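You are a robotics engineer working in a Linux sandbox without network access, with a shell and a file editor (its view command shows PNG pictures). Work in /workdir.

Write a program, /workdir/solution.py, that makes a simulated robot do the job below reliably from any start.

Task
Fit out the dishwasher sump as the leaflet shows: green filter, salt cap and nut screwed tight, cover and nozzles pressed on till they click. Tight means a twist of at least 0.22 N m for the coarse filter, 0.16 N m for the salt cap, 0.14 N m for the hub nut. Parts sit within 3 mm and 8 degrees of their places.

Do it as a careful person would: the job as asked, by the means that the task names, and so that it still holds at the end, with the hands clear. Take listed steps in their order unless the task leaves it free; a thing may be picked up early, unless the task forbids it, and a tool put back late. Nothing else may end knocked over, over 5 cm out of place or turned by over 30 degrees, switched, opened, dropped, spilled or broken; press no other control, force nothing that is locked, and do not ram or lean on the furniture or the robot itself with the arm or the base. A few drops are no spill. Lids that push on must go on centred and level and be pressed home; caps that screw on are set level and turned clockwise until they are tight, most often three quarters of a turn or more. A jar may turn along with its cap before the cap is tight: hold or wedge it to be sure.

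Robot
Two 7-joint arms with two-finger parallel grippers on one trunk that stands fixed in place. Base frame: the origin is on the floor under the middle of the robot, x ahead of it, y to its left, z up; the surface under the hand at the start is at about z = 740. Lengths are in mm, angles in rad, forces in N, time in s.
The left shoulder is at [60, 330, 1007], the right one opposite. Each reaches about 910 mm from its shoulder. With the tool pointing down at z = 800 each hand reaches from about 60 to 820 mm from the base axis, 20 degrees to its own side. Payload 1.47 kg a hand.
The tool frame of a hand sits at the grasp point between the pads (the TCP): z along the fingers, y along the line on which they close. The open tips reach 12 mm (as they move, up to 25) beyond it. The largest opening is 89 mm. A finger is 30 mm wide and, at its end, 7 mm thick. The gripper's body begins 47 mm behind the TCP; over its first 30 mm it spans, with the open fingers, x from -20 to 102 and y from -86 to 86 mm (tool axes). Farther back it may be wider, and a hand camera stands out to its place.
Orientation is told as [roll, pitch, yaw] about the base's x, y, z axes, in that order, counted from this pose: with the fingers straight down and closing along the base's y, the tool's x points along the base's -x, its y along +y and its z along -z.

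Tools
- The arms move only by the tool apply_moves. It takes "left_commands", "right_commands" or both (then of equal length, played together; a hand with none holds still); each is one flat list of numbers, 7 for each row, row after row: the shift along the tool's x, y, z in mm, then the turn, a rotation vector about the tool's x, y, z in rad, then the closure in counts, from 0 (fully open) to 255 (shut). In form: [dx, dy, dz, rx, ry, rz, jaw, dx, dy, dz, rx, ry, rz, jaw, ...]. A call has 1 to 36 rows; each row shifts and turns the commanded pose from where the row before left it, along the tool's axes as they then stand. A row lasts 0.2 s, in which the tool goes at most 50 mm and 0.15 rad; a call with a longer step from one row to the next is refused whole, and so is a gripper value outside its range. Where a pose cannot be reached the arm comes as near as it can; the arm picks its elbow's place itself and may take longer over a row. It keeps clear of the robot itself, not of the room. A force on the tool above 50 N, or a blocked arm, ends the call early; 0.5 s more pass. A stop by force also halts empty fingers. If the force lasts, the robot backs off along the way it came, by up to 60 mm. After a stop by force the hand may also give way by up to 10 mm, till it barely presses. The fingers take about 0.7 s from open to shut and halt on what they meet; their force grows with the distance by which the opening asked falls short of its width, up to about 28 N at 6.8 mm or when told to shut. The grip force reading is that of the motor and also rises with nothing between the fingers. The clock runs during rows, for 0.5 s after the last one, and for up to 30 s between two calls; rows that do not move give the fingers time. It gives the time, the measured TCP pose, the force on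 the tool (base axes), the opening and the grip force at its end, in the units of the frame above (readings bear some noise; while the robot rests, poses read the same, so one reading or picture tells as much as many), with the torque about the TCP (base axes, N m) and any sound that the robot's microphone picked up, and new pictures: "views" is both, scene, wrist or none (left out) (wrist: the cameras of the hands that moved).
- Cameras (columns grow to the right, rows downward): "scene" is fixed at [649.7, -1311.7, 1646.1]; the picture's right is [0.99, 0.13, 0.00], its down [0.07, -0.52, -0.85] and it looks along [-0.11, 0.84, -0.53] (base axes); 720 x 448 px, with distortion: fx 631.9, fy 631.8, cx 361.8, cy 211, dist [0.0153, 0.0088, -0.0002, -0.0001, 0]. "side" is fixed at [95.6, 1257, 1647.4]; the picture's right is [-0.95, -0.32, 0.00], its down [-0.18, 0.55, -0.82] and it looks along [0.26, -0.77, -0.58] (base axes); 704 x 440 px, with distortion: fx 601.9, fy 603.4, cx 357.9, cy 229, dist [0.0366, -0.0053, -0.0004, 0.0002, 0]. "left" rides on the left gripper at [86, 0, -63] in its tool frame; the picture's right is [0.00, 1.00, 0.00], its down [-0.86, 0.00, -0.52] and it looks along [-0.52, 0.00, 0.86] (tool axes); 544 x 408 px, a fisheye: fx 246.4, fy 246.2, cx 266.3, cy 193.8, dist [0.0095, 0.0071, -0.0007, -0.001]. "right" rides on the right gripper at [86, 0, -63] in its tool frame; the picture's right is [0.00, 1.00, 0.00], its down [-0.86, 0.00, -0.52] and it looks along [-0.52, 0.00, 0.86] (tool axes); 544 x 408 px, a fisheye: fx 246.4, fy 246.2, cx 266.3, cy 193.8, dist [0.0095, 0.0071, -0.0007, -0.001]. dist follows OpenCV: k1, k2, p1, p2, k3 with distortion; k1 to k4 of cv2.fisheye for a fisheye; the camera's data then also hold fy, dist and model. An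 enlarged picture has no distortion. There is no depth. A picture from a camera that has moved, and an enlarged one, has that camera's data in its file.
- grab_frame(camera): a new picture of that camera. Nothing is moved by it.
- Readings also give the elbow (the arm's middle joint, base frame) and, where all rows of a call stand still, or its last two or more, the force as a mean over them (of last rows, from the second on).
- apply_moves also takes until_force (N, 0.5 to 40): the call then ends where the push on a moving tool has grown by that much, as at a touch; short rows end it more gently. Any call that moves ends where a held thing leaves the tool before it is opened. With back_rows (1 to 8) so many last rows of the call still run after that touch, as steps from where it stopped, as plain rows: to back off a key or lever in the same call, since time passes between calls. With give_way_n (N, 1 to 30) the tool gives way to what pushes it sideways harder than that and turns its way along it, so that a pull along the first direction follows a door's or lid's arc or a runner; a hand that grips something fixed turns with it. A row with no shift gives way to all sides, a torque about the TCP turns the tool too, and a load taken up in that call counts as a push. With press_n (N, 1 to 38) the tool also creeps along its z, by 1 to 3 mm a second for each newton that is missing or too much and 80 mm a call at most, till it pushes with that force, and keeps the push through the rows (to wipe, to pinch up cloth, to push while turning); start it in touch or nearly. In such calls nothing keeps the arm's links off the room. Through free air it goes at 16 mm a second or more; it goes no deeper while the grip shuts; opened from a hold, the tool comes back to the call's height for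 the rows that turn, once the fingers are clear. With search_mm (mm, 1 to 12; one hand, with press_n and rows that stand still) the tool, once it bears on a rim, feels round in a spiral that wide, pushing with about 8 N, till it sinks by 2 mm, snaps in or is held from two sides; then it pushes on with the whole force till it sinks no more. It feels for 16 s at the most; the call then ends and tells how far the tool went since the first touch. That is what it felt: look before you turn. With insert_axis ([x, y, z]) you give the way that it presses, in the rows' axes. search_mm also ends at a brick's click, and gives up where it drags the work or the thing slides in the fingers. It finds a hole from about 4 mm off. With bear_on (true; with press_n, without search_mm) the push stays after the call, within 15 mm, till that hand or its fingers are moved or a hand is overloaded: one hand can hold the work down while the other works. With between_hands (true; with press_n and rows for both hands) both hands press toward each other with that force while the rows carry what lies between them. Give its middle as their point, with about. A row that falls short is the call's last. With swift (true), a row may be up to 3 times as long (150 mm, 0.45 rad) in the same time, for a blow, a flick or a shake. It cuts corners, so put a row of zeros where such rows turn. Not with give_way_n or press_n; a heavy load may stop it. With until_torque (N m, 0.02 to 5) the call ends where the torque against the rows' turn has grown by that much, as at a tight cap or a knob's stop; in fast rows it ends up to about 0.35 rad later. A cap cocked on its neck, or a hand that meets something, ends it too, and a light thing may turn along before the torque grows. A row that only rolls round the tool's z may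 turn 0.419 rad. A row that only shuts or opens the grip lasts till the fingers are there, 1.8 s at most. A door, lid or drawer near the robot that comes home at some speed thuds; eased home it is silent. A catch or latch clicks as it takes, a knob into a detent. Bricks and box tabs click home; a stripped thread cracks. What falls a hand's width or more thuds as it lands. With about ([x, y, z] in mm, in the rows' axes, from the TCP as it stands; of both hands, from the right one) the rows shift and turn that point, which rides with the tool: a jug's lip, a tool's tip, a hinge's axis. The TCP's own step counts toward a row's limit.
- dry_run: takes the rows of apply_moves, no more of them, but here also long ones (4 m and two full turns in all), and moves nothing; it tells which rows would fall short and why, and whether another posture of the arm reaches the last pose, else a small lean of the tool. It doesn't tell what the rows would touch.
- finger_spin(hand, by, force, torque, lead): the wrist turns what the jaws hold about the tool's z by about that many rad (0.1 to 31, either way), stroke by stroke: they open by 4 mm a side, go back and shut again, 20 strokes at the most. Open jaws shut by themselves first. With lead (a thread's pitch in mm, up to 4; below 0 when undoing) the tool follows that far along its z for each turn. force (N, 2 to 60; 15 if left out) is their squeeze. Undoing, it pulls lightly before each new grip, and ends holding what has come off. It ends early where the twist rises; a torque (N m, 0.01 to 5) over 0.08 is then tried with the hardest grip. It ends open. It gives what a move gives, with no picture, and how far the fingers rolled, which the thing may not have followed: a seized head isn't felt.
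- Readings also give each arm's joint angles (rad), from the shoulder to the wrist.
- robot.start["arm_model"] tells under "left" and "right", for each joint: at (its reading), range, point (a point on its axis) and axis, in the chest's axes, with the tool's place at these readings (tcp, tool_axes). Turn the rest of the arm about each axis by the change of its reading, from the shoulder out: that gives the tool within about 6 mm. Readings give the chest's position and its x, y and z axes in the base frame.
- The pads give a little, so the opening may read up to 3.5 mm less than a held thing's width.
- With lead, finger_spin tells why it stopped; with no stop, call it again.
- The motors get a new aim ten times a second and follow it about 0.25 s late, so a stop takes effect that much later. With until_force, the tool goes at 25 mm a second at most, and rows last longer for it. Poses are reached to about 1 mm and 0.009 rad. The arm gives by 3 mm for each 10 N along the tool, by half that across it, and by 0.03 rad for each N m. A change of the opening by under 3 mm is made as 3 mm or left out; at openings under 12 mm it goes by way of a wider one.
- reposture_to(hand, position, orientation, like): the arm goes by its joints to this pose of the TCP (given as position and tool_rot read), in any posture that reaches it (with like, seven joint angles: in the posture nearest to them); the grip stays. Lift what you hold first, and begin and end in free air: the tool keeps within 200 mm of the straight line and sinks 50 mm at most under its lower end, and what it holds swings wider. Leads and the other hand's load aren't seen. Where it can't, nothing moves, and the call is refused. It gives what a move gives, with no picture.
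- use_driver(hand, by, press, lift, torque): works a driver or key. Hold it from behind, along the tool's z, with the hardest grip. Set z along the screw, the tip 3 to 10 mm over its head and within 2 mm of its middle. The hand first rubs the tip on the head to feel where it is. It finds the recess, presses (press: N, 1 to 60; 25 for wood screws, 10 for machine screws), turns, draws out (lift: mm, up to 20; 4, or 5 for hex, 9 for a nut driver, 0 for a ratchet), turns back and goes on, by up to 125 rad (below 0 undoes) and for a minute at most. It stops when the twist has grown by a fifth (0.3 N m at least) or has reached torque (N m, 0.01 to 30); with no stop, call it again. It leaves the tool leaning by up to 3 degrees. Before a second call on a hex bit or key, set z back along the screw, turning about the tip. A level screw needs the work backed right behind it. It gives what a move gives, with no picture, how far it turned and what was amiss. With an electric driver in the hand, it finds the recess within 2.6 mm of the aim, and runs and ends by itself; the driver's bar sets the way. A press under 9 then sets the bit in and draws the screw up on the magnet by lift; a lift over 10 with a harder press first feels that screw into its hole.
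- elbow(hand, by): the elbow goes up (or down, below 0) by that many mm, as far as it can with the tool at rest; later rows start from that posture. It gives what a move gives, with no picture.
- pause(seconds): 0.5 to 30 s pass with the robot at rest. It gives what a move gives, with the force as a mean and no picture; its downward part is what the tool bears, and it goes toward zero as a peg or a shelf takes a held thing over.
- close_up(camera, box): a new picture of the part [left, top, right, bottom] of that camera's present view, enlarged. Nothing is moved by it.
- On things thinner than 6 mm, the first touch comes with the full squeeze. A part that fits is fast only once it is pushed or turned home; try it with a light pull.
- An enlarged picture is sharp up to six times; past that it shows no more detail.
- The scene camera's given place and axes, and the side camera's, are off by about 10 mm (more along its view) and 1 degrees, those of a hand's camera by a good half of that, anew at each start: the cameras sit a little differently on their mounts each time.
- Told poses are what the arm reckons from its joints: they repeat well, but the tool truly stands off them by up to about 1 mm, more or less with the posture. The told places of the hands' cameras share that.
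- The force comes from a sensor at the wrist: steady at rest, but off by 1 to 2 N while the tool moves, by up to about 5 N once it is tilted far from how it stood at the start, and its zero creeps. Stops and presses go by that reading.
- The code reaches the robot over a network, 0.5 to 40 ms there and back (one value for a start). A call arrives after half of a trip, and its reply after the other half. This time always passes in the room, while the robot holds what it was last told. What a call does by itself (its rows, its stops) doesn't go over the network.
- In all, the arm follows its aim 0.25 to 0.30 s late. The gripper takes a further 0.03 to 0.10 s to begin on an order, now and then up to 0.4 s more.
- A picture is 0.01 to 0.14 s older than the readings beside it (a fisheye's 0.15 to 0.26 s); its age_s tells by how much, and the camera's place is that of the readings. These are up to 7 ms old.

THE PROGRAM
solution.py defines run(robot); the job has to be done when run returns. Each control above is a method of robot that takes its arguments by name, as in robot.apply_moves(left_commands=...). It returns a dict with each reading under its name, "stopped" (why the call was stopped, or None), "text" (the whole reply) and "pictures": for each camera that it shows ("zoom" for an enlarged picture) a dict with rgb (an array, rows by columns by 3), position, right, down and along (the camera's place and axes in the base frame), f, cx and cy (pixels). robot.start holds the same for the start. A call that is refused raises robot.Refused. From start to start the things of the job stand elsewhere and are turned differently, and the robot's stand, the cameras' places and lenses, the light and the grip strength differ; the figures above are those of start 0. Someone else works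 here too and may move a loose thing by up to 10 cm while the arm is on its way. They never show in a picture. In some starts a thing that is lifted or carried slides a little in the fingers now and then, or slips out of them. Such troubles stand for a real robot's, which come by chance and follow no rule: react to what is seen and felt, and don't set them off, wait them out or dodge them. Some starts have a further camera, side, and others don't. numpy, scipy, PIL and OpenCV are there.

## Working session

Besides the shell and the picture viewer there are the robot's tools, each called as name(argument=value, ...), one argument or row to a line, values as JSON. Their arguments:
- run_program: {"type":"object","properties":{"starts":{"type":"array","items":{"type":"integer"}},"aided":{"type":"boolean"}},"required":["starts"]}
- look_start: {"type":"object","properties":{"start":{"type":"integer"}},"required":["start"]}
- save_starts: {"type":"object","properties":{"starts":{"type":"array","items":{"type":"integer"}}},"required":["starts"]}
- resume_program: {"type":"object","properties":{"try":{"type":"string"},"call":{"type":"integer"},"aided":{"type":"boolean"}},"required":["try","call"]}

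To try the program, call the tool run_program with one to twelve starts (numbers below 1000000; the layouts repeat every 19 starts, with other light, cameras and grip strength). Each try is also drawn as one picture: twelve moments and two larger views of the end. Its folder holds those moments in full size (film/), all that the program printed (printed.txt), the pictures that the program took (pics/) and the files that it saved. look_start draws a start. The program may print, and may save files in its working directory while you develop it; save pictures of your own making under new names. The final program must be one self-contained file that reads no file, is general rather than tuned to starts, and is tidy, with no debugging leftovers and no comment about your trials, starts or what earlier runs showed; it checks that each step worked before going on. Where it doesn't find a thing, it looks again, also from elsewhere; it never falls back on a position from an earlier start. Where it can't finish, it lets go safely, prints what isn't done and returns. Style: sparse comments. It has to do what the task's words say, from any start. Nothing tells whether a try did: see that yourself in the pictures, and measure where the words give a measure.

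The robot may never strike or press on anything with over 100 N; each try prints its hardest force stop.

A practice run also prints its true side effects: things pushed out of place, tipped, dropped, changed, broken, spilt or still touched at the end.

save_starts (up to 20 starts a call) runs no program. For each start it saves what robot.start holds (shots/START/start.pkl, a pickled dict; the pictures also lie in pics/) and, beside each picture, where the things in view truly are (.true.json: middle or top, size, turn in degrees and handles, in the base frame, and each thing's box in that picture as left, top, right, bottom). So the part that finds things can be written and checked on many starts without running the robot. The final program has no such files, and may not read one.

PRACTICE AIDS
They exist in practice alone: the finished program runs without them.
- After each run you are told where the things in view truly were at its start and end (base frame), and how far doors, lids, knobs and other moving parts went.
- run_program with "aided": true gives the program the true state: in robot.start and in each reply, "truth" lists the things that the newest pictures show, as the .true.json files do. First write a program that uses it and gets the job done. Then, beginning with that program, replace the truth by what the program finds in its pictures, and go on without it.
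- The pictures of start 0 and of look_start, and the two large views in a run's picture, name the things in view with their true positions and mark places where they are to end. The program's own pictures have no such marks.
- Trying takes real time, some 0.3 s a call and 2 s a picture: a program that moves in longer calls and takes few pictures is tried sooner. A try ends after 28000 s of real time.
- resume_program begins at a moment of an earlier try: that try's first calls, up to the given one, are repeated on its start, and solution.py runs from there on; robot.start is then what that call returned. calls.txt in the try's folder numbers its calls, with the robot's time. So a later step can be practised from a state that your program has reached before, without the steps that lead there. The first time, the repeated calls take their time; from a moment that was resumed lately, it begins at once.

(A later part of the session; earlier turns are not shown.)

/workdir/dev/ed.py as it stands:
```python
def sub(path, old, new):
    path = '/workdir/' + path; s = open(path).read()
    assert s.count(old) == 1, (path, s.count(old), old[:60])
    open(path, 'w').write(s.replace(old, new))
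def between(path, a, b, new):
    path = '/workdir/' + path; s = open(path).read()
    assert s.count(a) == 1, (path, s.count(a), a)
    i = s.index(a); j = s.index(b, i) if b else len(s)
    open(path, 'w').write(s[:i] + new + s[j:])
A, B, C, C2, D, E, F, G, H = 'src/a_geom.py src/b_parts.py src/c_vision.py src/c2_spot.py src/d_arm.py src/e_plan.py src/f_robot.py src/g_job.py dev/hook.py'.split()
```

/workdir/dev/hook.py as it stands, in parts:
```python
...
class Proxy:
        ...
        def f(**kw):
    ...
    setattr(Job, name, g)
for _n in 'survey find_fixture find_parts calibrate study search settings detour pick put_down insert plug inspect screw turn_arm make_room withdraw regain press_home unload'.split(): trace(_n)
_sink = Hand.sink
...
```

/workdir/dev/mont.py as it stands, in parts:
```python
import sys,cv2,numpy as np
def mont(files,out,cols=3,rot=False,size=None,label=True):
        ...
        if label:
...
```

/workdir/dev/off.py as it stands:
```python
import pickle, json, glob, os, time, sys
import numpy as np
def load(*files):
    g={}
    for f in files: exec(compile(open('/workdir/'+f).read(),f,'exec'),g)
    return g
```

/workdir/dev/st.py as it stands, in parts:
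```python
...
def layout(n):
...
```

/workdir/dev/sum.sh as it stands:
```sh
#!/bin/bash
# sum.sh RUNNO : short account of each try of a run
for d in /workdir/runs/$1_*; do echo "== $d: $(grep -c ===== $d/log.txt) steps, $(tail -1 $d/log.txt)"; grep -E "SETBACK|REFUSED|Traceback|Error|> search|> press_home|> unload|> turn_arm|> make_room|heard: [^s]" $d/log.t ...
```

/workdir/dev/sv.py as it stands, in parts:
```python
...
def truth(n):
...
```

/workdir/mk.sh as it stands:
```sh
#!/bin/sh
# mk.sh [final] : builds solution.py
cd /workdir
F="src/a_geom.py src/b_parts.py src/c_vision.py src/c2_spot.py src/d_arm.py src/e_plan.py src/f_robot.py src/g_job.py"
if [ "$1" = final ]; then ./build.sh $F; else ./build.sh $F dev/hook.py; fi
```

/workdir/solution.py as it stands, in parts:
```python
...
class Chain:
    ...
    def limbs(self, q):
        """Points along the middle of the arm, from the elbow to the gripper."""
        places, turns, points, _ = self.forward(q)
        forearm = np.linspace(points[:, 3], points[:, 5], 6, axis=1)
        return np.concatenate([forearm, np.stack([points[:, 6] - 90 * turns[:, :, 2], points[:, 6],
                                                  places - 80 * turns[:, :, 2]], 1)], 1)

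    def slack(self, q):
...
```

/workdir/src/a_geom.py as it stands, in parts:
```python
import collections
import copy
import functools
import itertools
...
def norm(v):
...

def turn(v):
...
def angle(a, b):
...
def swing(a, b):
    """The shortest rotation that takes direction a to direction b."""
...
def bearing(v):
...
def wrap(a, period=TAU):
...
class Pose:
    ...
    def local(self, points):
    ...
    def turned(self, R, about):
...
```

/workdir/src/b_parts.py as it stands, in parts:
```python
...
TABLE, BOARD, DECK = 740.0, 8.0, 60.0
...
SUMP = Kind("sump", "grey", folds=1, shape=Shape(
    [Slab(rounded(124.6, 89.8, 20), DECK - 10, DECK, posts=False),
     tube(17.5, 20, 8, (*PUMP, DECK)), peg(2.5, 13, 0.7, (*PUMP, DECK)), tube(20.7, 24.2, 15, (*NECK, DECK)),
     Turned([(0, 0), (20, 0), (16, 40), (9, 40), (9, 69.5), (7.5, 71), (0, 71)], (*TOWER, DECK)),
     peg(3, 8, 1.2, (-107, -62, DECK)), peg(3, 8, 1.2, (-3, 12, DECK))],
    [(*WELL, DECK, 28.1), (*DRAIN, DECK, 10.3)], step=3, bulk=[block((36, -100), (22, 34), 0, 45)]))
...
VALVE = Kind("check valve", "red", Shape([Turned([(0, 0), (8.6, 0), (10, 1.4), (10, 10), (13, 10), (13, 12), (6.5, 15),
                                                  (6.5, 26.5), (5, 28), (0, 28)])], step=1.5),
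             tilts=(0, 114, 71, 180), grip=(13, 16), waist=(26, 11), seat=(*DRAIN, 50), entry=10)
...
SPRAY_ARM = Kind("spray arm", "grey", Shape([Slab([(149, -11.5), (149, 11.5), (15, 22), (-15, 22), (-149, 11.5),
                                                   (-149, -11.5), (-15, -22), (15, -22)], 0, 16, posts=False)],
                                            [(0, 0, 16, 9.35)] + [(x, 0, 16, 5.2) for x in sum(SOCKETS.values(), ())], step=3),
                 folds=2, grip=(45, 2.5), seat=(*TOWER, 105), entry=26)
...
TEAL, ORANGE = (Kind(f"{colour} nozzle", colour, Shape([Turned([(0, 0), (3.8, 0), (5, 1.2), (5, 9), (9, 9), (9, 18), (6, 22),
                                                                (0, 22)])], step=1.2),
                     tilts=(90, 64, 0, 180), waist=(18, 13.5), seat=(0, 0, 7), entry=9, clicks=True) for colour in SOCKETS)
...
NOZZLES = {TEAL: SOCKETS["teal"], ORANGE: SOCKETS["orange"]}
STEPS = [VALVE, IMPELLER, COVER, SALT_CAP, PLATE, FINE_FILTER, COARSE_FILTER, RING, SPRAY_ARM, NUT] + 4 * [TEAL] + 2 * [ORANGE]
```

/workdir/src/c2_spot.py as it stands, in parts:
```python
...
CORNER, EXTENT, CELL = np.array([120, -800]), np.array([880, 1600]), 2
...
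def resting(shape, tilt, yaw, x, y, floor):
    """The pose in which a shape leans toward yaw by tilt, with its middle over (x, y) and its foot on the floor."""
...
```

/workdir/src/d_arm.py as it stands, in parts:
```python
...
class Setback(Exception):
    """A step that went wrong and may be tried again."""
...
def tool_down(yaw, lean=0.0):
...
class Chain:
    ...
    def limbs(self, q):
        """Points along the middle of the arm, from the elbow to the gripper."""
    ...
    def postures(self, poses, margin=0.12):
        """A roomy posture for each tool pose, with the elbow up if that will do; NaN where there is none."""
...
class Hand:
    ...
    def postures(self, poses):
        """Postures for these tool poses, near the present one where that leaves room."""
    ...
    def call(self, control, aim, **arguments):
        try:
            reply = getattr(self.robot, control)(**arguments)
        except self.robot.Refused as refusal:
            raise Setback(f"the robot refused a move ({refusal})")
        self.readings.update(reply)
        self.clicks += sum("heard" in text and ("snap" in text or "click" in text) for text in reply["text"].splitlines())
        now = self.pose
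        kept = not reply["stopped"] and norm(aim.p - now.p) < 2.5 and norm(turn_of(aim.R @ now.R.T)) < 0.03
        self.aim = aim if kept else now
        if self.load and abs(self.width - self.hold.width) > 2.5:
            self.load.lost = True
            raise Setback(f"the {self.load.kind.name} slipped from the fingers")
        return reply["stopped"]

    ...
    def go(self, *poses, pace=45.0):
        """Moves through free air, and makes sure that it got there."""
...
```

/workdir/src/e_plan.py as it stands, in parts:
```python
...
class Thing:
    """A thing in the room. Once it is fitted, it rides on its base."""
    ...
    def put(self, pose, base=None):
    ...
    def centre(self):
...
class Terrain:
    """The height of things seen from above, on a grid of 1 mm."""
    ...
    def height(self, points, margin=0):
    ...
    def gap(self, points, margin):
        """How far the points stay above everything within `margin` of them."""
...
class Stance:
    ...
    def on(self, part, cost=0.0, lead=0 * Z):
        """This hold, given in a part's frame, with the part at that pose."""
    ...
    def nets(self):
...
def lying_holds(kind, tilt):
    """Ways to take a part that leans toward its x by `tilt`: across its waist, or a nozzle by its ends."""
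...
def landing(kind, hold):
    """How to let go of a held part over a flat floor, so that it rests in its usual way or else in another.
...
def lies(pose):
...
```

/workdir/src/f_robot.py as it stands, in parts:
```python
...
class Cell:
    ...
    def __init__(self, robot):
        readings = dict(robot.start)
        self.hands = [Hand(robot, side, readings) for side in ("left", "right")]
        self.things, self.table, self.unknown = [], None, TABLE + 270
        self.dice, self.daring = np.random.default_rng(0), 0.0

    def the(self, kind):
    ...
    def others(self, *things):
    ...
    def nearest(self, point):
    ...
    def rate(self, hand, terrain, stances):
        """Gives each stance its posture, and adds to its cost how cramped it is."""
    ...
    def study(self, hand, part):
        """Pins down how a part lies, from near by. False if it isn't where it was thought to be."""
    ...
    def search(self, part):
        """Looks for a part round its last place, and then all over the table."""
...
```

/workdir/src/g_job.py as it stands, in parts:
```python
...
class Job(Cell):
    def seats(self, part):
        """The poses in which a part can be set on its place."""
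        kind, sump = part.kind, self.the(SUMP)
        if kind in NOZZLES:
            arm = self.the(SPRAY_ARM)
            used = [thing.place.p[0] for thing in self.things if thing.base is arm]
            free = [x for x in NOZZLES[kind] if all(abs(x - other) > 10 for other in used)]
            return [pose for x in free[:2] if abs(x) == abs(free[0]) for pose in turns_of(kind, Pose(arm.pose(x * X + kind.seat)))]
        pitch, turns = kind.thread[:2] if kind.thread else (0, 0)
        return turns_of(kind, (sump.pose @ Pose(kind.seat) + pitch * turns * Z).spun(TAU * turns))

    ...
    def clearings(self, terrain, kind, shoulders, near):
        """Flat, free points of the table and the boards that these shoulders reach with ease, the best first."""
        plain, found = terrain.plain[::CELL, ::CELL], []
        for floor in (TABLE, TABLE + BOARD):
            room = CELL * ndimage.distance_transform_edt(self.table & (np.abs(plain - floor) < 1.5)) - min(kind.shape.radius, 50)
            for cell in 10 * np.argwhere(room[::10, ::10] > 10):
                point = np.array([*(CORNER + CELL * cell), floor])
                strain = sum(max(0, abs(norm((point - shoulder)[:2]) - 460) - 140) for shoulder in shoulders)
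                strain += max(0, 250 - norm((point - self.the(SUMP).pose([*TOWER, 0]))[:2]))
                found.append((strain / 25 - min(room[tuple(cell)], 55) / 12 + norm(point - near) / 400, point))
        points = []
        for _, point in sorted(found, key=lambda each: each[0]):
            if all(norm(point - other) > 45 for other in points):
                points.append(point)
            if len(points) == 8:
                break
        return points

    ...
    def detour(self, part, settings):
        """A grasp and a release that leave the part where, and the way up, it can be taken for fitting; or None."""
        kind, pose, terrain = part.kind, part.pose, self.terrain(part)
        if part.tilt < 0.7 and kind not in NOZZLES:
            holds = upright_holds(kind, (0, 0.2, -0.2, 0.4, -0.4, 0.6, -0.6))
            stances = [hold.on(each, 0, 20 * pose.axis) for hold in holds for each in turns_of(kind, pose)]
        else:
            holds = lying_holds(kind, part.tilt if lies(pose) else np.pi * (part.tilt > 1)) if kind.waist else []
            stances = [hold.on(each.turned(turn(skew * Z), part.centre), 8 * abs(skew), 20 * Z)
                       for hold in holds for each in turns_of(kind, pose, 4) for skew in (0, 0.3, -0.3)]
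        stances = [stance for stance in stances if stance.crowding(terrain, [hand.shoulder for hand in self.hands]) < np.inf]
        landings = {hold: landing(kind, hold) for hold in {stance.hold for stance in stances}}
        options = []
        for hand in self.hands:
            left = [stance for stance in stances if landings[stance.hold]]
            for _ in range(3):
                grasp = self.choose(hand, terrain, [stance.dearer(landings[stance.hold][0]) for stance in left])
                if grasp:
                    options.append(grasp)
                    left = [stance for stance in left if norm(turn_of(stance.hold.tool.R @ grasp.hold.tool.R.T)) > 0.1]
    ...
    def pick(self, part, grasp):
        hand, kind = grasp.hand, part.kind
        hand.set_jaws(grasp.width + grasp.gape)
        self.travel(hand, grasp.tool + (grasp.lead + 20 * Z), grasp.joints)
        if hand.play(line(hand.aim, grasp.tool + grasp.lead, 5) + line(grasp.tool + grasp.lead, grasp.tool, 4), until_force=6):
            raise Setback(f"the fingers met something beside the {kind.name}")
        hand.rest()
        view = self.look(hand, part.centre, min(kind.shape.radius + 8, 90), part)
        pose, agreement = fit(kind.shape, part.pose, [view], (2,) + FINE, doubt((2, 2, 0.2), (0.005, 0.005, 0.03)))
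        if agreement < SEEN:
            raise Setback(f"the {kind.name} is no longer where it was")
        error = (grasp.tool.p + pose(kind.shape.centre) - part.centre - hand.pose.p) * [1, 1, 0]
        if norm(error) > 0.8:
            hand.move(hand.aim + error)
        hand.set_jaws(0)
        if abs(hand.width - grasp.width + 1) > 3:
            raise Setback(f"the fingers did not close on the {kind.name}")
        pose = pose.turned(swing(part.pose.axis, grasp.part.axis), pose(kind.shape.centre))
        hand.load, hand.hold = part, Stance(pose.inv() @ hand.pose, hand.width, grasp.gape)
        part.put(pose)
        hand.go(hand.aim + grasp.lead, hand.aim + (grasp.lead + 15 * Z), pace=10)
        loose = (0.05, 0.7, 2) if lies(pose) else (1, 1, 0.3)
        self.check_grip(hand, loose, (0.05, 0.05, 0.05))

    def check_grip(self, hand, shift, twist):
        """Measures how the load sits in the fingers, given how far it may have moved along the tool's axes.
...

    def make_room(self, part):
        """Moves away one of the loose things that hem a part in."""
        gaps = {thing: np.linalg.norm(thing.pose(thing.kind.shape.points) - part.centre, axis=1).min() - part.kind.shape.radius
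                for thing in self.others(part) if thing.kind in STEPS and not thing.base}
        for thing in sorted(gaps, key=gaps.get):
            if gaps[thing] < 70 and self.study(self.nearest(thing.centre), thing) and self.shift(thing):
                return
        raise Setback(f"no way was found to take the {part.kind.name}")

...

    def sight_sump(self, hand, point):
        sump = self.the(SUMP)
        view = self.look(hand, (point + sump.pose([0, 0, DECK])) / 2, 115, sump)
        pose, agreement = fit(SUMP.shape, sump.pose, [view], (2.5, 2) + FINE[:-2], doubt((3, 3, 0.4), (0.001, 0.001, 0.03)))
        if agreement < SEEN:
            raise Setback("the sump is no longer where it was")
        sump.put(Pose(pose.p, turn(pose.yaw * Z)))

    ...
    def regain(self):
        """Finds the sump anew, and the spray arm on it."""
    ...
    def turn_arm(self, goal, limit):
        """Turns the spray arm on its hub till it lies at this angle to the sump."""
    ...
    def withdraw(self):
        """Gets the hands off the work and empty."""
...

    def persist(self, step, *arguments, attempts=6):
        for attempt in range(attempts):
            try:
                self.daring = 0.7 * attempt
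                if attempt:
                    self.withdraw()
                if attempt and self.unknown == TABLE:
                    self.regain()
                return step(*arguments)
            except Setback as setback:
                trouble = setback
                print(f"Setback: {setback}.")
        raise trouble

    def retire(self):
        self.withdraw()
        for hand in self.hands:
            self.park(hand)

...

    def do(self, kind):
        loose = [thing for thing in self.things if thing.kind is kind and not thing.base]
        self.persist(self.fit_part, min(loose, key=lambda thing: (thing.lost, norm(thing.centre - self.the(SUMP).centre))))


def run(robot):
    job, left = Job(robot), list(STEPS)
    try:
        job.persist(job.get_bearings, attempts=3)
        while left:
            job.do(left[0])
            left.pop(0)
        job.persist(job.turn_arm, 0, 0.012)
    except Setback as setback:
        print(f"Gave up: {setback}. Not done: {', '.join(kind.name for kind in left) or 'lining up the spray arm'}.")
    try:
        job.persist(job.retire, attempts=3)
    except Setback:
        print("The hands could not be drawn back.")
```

```bash
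cd /workdir && cat > /tmp/e2.py <<'E'
from ed import *
sub(D,"""            self.load.lost = True
            raise Setback(f"the {self.load.kind.name} slipped from the fingers")
""","""            self.load.lost, self.hold.width = self.width < 1.5, self.width
            raise Setback(f"the {self.load.kind.name} slipped {'from' if self.load.lost else 'in'} the fingers")
""")
sub(G,"""            holds = lying_holds(kind, part.tilt if lies(pose) else np.pi * (part.tilt > 1)) if kind.waist else []
            stances = [hold.on(each.turned(turn(skew * Z), part.centre), 8 * abs(skew), 20 * Z)
                       for hold in holds for each in turns_of(kind, pose, 4) for skew in (0, 0.3, -0.3)]
""","""            holds = lying_holds(kind, part.tilt if lies(pose) else np.pi * (part.tilt > 1)) if kind.waist else []
            skews = (0, 0.3, -0.3, 0.6, -0.6, 0.9, -0.9)[:7 if kind in NOZZLES else 3]
            stances = [hold.on(each.turned(turn(skew * Z), each(kind.waist[1] * Z)), 5 * abs(skew), 20 * Z)
                       for hold, each, skew in itertools.product(holds, turns_of(kind, pose, 4), skews) if abs(skew) < hold.gape / 13]
""")
sub(G,"""        if abs(hand.width - grasp.width + 1) > 3:
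            raise Setback(f"the fingers did not close on the {kind.name}")
        pose = pose.turned(swing(part.pose.axis, grasp.part.axis), pose(kind.shape.centre))
""","""        if abs(hand.width - grasp.width) > min(0.5 * grasp.width, 6):
            raise Setback(f"the fingers did not close on the {kind.name}")
""")
sub(G,"""        hand.go(hand.aim + grasp.lead, hand.aim + (grasp.lead + 15 * Z), pace=10)
        loose = (0.05, 0.7, 2) if lies(pose) else (1, 1, 0.3)
        self.check_grip(hand, loose, (0.05, 0.05, 0.05))
""","""        hand.go(hand.aim + grasp.lead, hand.aim + (grasp.lead + 15 * Z), pace=10)
""")
between(G,"    def make_room(self","    def sight_sump(",'''    def bring_out(self, part):
        """Moves a part into the open if it would be hemmed in once the parts before it are on the sump."""
        kind, sump = part.kind, self.the(SUMP)
        earlier = [Thing(each, sump.pose @ Pose(each.seat)) for each in STEPS[:STEPS.index(kind)] if each not in NOZZLES]
        settings = self.settings(self.terrain(part), part)
        grasp = self.grasp(Terrain(self.others(part) + earlier), kind, part.pose, settings)
        if (not grasp or grasp.cost > 5) and self.study(self.nearest(part.centre), part):
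            self.shift(part, settings)

    def dislodge(self, part, settings):
        """Shifts a part, if need be with the spray arm turned aside; or else shifts a part that hems it in."""
        arm = self.the(SPRAY_ARM)
        if self.shift(part, settings):
            return
        if arm.base and norm((part.centre - arm.pose.p)[:2]) < 280:
            self.turn_arm(bearing(arm.base.pose.local(part.centre) - SPRAY_ARM.seat) + np.pi / 2, 0.2)
            if self.shift(part, settings):
                return
        gaps = {thing: np.linalg.norm(thing.pose(thing.kind.shape.points) - part.centre, axis=1).min() - part.kind.shape.radius
                for thing in self.others(part) if thing.kind in STEPS and not thing.base}
        for thing in sorted(gaps, key=gaps.get):
            if gaps[thing] < 70 and self.study(self.nearest(thing.centre), thing) and self.shift(thing):
                return
        raise Setback(f"no way was found to take the {part.kind.name}")

    def take(self, part):
        """Gets the part into a hand that can fit it, by way of a free place if need be."""
        sump, arm = self.the(SUMP), self.the(SPRAY_ARM)
        for _ in range(5):
            if arm.base and abs(wrap(sump.pose.yaw - arm.pose.yaw, np.pi)) > 0.2:
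                self.turn_arm(0, 0.1)
            if part.lost or not self.study(self.nearest(part.centre), part):
                self.search(part)
            terrain = self.terrain(part)
            settings = self.settings(terrain, part)
            if not settings:
                raise Setback(f"the place of the {part.kind.name} is out of reach")
            grasp = self.grasp(terrain, part.kind, part.pose, settings)
            if grasp:
                self.pick(part, grasp)
                self.check_grip(grasp.hand, (0.05, 0.7, 2) if lies(part.pose) else (1, 1, 0.3), 0.05)
                return grasp.hand
            self.dislodge(part, settings)
        raise Setback(f"the {part.kind.name} would not stay as it was put")

''')
sub(G,"""            free = [x for x in NOZZLES[kind] if all(abs(x - other) > 10 for other in used)]
            return [pose for x in free[:2] if abs(x) == abs(free[0]) for pose in turns_of(kind, Pose(arm.pose(x * X + kind.seat)))]
""","""            free = [x for x in NOZZLES[kind] if all(abs(x - other) > 10 for other in used)]
            frame = arm.pose if arm.base else sump.pose @ Pose(SPRAY_ARM.seat)
            return [pose for x in free[:2] if abs(x) == abs(free[0]) for pose in turns_of(kind, Pose(frame(x * X + kind.seat)))]
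""")
between(G,"    def persist(self","    def retire(",'''    def persist(self, step, *arguments, attempts=6):
        for attempt in range(attempts):
            try:
                self.daring = 0.7 * attempt
                if self.upset:
                    self.withdraw()
                if self.upset and self.unknown == TABLE:
                    self.regain()
                self.upset = False
                return step(*arguments)
            except Setback as setback:
                trouble, self.upset = setback, True
                print(f"Setback: {setback}.")
        raise trouble

''')
between(G,"    def do(self","def run(",'''    def do(self, kind):
        sump = self.the(SUMP)
        loose = [thing for thing in self.things if thing.kind in STEPS and not thing.base]
        for part in loose if kind in (STEPS[0], SPRAY_ARM) else ():
            beside = np.abs(sump.pose.local(part.centre)[:2]) - [149, 90]
            if part.kind is not kind and not part.lost and norm(np.maximum(beside, 0)) < 100:
                with contextlib.suppress(Setback):
                    self.persist(self.bring_out, part, attempts=2)
        self.persist(self.fit_part, min(loose, key=lambda part: (part.kind is not kind, part.lost, norm(part.centre - sump.centre))))


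''')
sub(A,"import copy\n","import contextlib\nimport copy\n")
sub(F,"        self.dice, self.daring = np.random.default_rng(0), 0.0","        self.dice, self.daring, self.upset = np.random.default_rng(0), 0.0, False")
sub(H,"turn_arm make_room","turn_arm dislodge bring_out")
E
./py /tmp/e2.py; sed -i 's/> make_room/> bring_outX/' dev/sum.sh
cat > /tmp/plan.py <<'E'
from st import *
import sys,time
for n in [int(a) for a in sys.argv[1:]]:
    J=layout(n); sump=J.the(SUMP); out=[]
    def shift(part,settings=()):
        t0=time.process_time(); p=J.detour(part,settings)
        out.append('%s:%s %.0fs'%(part.kind.name[:6],('via %s%.1f>%s'%(p[0].hand.side[0],p[0].cost,p[1].part.p[:2].round()) if p else 'NOWAY@%s'%part.centre),time.process_time()-t0))
        if p:
            k=part.kind; r=p[1].part; tilt=min(k.tilts,key=lambda t:abs(t-angle(r.axis,Z)))
            part.put(resting(k.shape,tilt,bearing(r.axis),*r(k.shape.centre)[:2],float(J.terrain(part).height(r.p))))
        return bool(p)
    J.shift=shift; J.study=lambda *a:True
    def fit_part(part):
        kind=part.kind; T=J.terrain(part); S=J.settings(T,part)
        if not S: out.append(kind.name[:6]+':NOSEAT')
        else:
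            gr=J.grasp(T,kind,part.pose,S)
            if not gr: shift(part,S)
            elif gr.cost>5: out.append('%s:%s%.1f'%(kind.name[:6],gr.hand.side[0],gr.cost))
        if kind in NOZZLES: part.put(J.seats(part)[0],J.the(SPRAY_ARM))
        else: part.put(sump.pose@Pose(kind.seat),sump)
        if kind in (VALVE,SPRAY_ARM): out.append('['+kind.name[:5]+']')
    J.fit_part=fit_part
    for kind in STEPS[:-1]: J.do(kind)
    print(n,' | '.join(out),flush=True)
E
(./py /tmp/plan.py 1 12 14 2 > /tmp/plan0.txt 2>&1 &  ./py /tmp/plan.py 15 17 3 8 > /tmp/plan1.txt 2>&1; wait) ; cat /tmp/plan0.txt /tmp/plan1.txt | sort -n
```

```text
1 teal n:via l3.2>[420. 489.] 6s | teal n:via r0.3>[346. -70.] 9s | teal n:via r0.3>[ 349. -140.] 7s | [check] | [spray]
2 orange:via l2.0>[360. -91.] 5s | check :via l15.9>[360. 187.] 1s | [check] | [spray] | teal n:via r0.2>[370. 206.] 5s
3 teal n:via r5.5>[ 534. -290.] 5s | check :via l8.1>[274. -80.] 10s | [check] | [spray]
8 [check] | [spray] | teal n:via l4.8>[326. -70.] 3s | teal n:via l1.0>[309. -60.] 4s
12 hub nu:via l1.9>[360. 140.] 2s | orange:via l1.1>[389. 300.] 5s | teal n:via l0.2>[ 350. -114.] 6s | [check] | [spray] | teal n:via r4.9>[ 360. -131.] 6s | teal n:via r3.6>[ 354. -130.] 3s
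14 teal n:NOWAY@[474. -94. 749.] 2s | [check] | teal n:NOWAY@[474. -94. 749.] 2s | [spray] | teal n:NOWAY@[474. -94. 749.] 2s | teal n:via r0.3>[ 394. -470.] 11s
15 teal n:via r1.1>[360.   9.] 6s | teal n:via r0.9>[349. 180.] 4s | [check] | teal n:via r0.1>[370. 174.] 6s | [spray] | teal n:via l5.6>[371.  -0.] 4s
17 teal n:via r2.7>[ 390. -154.] 7s | teal n:via r2.6>[389.  40.] 4s | teal n:via l1.5>[414. 450.] 5s | [check] | teal n:via l0.1>[470. 194.] 6s | [spray]
```

```bash
cd /workdir && cat > /tmp/t5.py <<'E'
from st import *
import sv
J=layout(14); sump=J.the(SUMP); part=min([t for t in J.things if t.kind is TEAL],key=lambda t:norm(t.centre[:2]-[474,-94]))
print(sump.pose.p,np.degrees(sump.pose.yaw),sump.pose.local(part.centre),sump.pose.local(part.pose(13.5*Z)),[t for t in sv.truth(14) if 'sump' in t['name']][0]['yaw'])
T=J.terrain(part); kind=part.kind; c=collections.Counter(); ok=[]
for h,skew in itertools.product(lying_holds(kind,part.tilt),(0, 0.3, -0.3, 0.6, -0.6, 0.9, -0.9)):
    each=turns_of(kind,part.pose)[0]
    if abs(skew)>h.gape/13: continue
    s=h.on(each.turned(turn(skew * Z), each(13.5 * Z)),0,20*Z); f,b=s.nets()
    ff=T.gap(f,1)<-0.3; bb=T.gap(b,5)<2; tb=f[:,2].min()<739.7
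    if not tb: c[(h.width,skew,'fing' if ff else 'body' if bb else 'ok')]+=1
    if not ff and not bb: ok.append(s)
print(sorted(c.items()))
for hand in J.hands:
    S=[copy.copy(s) for s in ok]; J.rate(hand,T,S); print(hand.side,[(round(float(s.cost),1),landing(kind,s.hold) is not None) for s in sorted(S,key=lambda s:s.cost)[:5]])
print([(np.degrees(angle(s.tool.axis,-Z)).round(),np.degrees(bearing(s.tool.R[:,0])).round()) for s in ok][:20])
E
./py /tmp/t5.py; ls shots/14/pics; ./py - <<'E'
import cv2,json
from mont import mont
import numpy as np
ims=[]
for c in ('scene','right','left'):
    im=cv2.imread(f'/workdir/shots/14/pics/000_{c}.png'); T=json.load(open(f'/workdir/shots/14/pics/000_{c}.true.json'))['things']
    for t in T:
        if abs(t['centre'][0]-474)<2 and abs(t['centre'][1]+94)<2:
            b=t['box']; x,y=int((b[0]+b[2])/2),int((b[1]+b[3])/2); ims.append(cv2.resize(im[max(0,y-50):y+50,max(0,x-50):x+50],(450,450),interpolation=cv2.INTER_CUBIC))
cv2.imwrite('/tmp/top.png',np.hstack(ims))
E
```

```text
[474.3  61.6 740. ] -122.7301777077749 [131.1  83.9   9. ] [128.6  84.    9. ] -123.0
[((18, -0.9, 'fing'), 158), ((18, -0.6, 'fing'), 158), ((18, -0.3, 'fing'), 316), ((18, 0, 'fing'), 316), ((18, 0.3, 'body'), 12), ((18, 0.3, 'fing'), 300), ((18, 0.3, 'ok'), 4), ((18, 0.6, 'body'), 3), ((18, 0.6, 'fing'), 150), ((18, 0.6, 'ok'), 5), ((18, 0.9, 'body'), 6), ((18, 0.9, 'fing'), 150), ((18, 0.9, 'ok'), 2), ((22, -0.9, 'body'), 3), ((22, -0.9, 'fing'), 150), ((22, -0.9, 'ok'), 5), ((22, -0.6, 'body'), 6), ((22, -0.6, 'fing'), 150), ((22, -0.6, 'ok'), 2), ((22, -0.3, 'fing'), 316), ((22, 0, 'fing'), 316), ((22, 0.3, 'fing'), 316), ((22, 0.6, 'fing'), 158), ((22, 0.9, 'fing'), 158)]
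left [(inf, True), (inf, True), (inf, True), (inf, True), (inf, True)]
right [(inf, True), (inf, True), (inf, True), (inf, True), (inf, True)]
[(np.float64(10.0), np.float64(-108.0)), (np.float64(10.0), np.float64(-91.0)), (np.float64(10.0), np.float64(-73.0)), (np.float64(10.0), np.float64(-69.0)), (np.float64(10.0), np.float64(-87.0)), (np.float64(10.0), np.float64(-108.0)), (np.float64(0.0), np.float64(-91.0)), (np.float64(0.0), np.float64(-87.0)), (np.float64(0.0), np.float64(-91.0)), (np.float64(0.0), np.float64(-87.0)), (np.float64(0.0), np.float64(-91.0)), (np.float64(0.0), np.float64(-87.0)), (np.float64(10.0), np.float64(72.0)), (np.float64(10.0), np.float64(89.0)), (np.float64(10.0), np.float64(107.0)), (np.float64(10.0), np.float64(111.0)), (np.float64(10.0), np.float64(93.0)), (np.float64(10.0), np.float64(72.0))]
000_left.json
000_left.png
000_left.true.json
000_right.json
000_right.png
000_right.true.json
000_scene.json
000_scene.png
000_scene.true.json
000_side.json
000_side.png
000_side.true.jsonTraceback (most recent call last):
  File "<stdin>", line 9, in <module>
KeyError: 'box'
```

View /tmp/top.png

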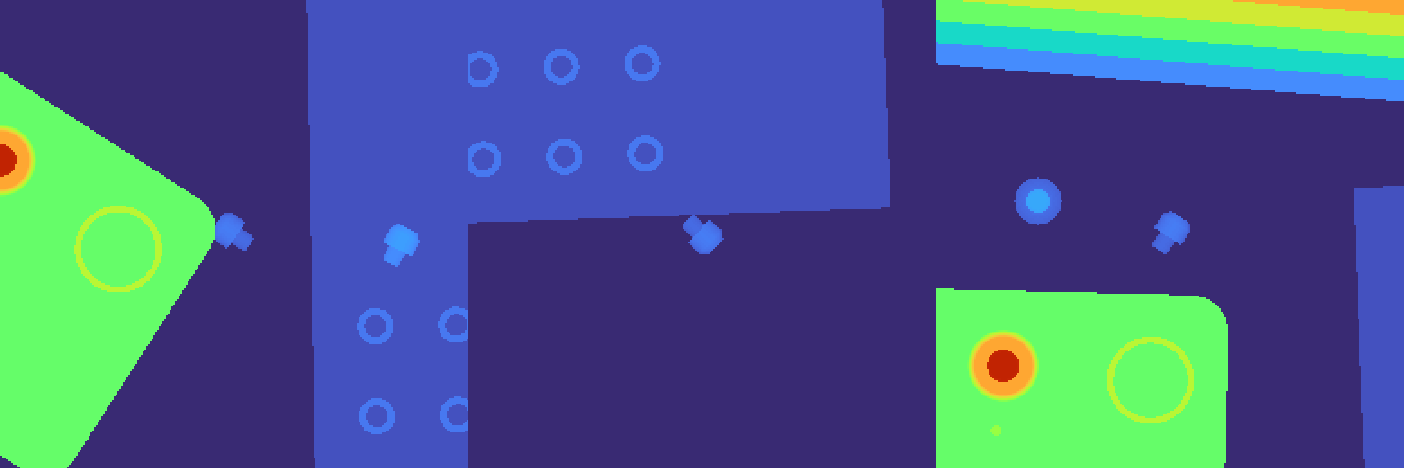

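```bash
cd /workdir && cat > /tmp/t6.py <<'E'
from st import *
J=layout(14); h=J.hands[1]; P=Pose((474,-94,765),tool_down(-1.5)); q=h.postures([P]); print(P.local(h.chain.limbs(q)[0]).round())
E
./py /tmp/t6.py
```

```text
[[-139. -291. -497.]
 [-118. -246. -447.]
 [ -97. -202. -397.]
 [ -76. -157. -347.]
 [ -54. -113. -297.]
 [ -33.  -68. -247.]
 [   0.    0. -240.]
 [   0.    0. -150.]
 [  -0.   -0.  -80.]]
```

```bash
cd /workdir && cat > /tmp/e3.py <<'E'
from ed import *
sub(D,"""        forearm = np.linspace(points[:, 3], points[:, 5], 6, axis=1)
        return np.concatenate([forearm, np.stack([points[:, 6] - 90 * turns[:, :, 2], points[:, 6],
                                                  places - 80 * turns[:, :, 2]], 1)], 1)
""","""        wrist = np.stack([places - behind * turns[:, :, 2] for behind in (240, 195)], 1)
        return np.concatenate([np.linspace(points[:, 3], points[:, 5], 6, axis=1), wrist], 1)
""")
E
./py /tmp/e3.py; (./py /tmp/plan.py 14 2 > /tmp/plan0.txt 2>&1 &  ./py /tmp/plan.py 3 13 > /tmp/plan1.txt 2>&1; wait) ; cat /tmp/plan0.txt /tmp/plan1.txt | sort -n; ./mk.sh; cat dev/config.json; python3 -m pyflakes solution.py 2>/dev/null | head
```

```text
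2 orange:via l1.3>[360. -91.] 5s | check :via l15.9>[360. 187.] 1s | [check] | [spray] | teal n:via r0.2>[370. 206.] 8s
3 teal n:via r2.7>[ 550. -306.] 2s | check :via l8.1>[335. -77.] 7s | [check] | [spray]
13 teal n:via l0.9>[534. 310.] 4s | [check] | [spray]
14 teal n:via l6.6>[411. 600.] 2s | [check] | [spray] | teal n:via r0.3>[340. -91.] 12s
1963 solution.py
{}
```

```bash
cd /workdir && cat > /tmp/e4.py <<'E'
from ed import *
sub(G,"""        plain, found = terrain.plain[::CELL, ::CELL], []
        for floor in (TABLE, TABLE + BOARD):
            room = CELL * ndimage.distance_transform_edt(self.table & (np.abs(plain - floor) < 1.5)) - min(kind.shape.radius, 50)
""","""        plain, inland, found = terrain.plain[::CELL, ::CELL], ndimage.binary_erosion(self.table, iterations=15), []
        for floor in (TABLE, TABLE + BOARD):
            room = CELL * ndimage.distance_transform_edt(inland & (np.abs(plain - floor) < 1.5)) - min(kind.shape.radius, 50)
""")
E
./py /tmp/e4.py; ./mk.sh
```

```text
1963 solution.py
```

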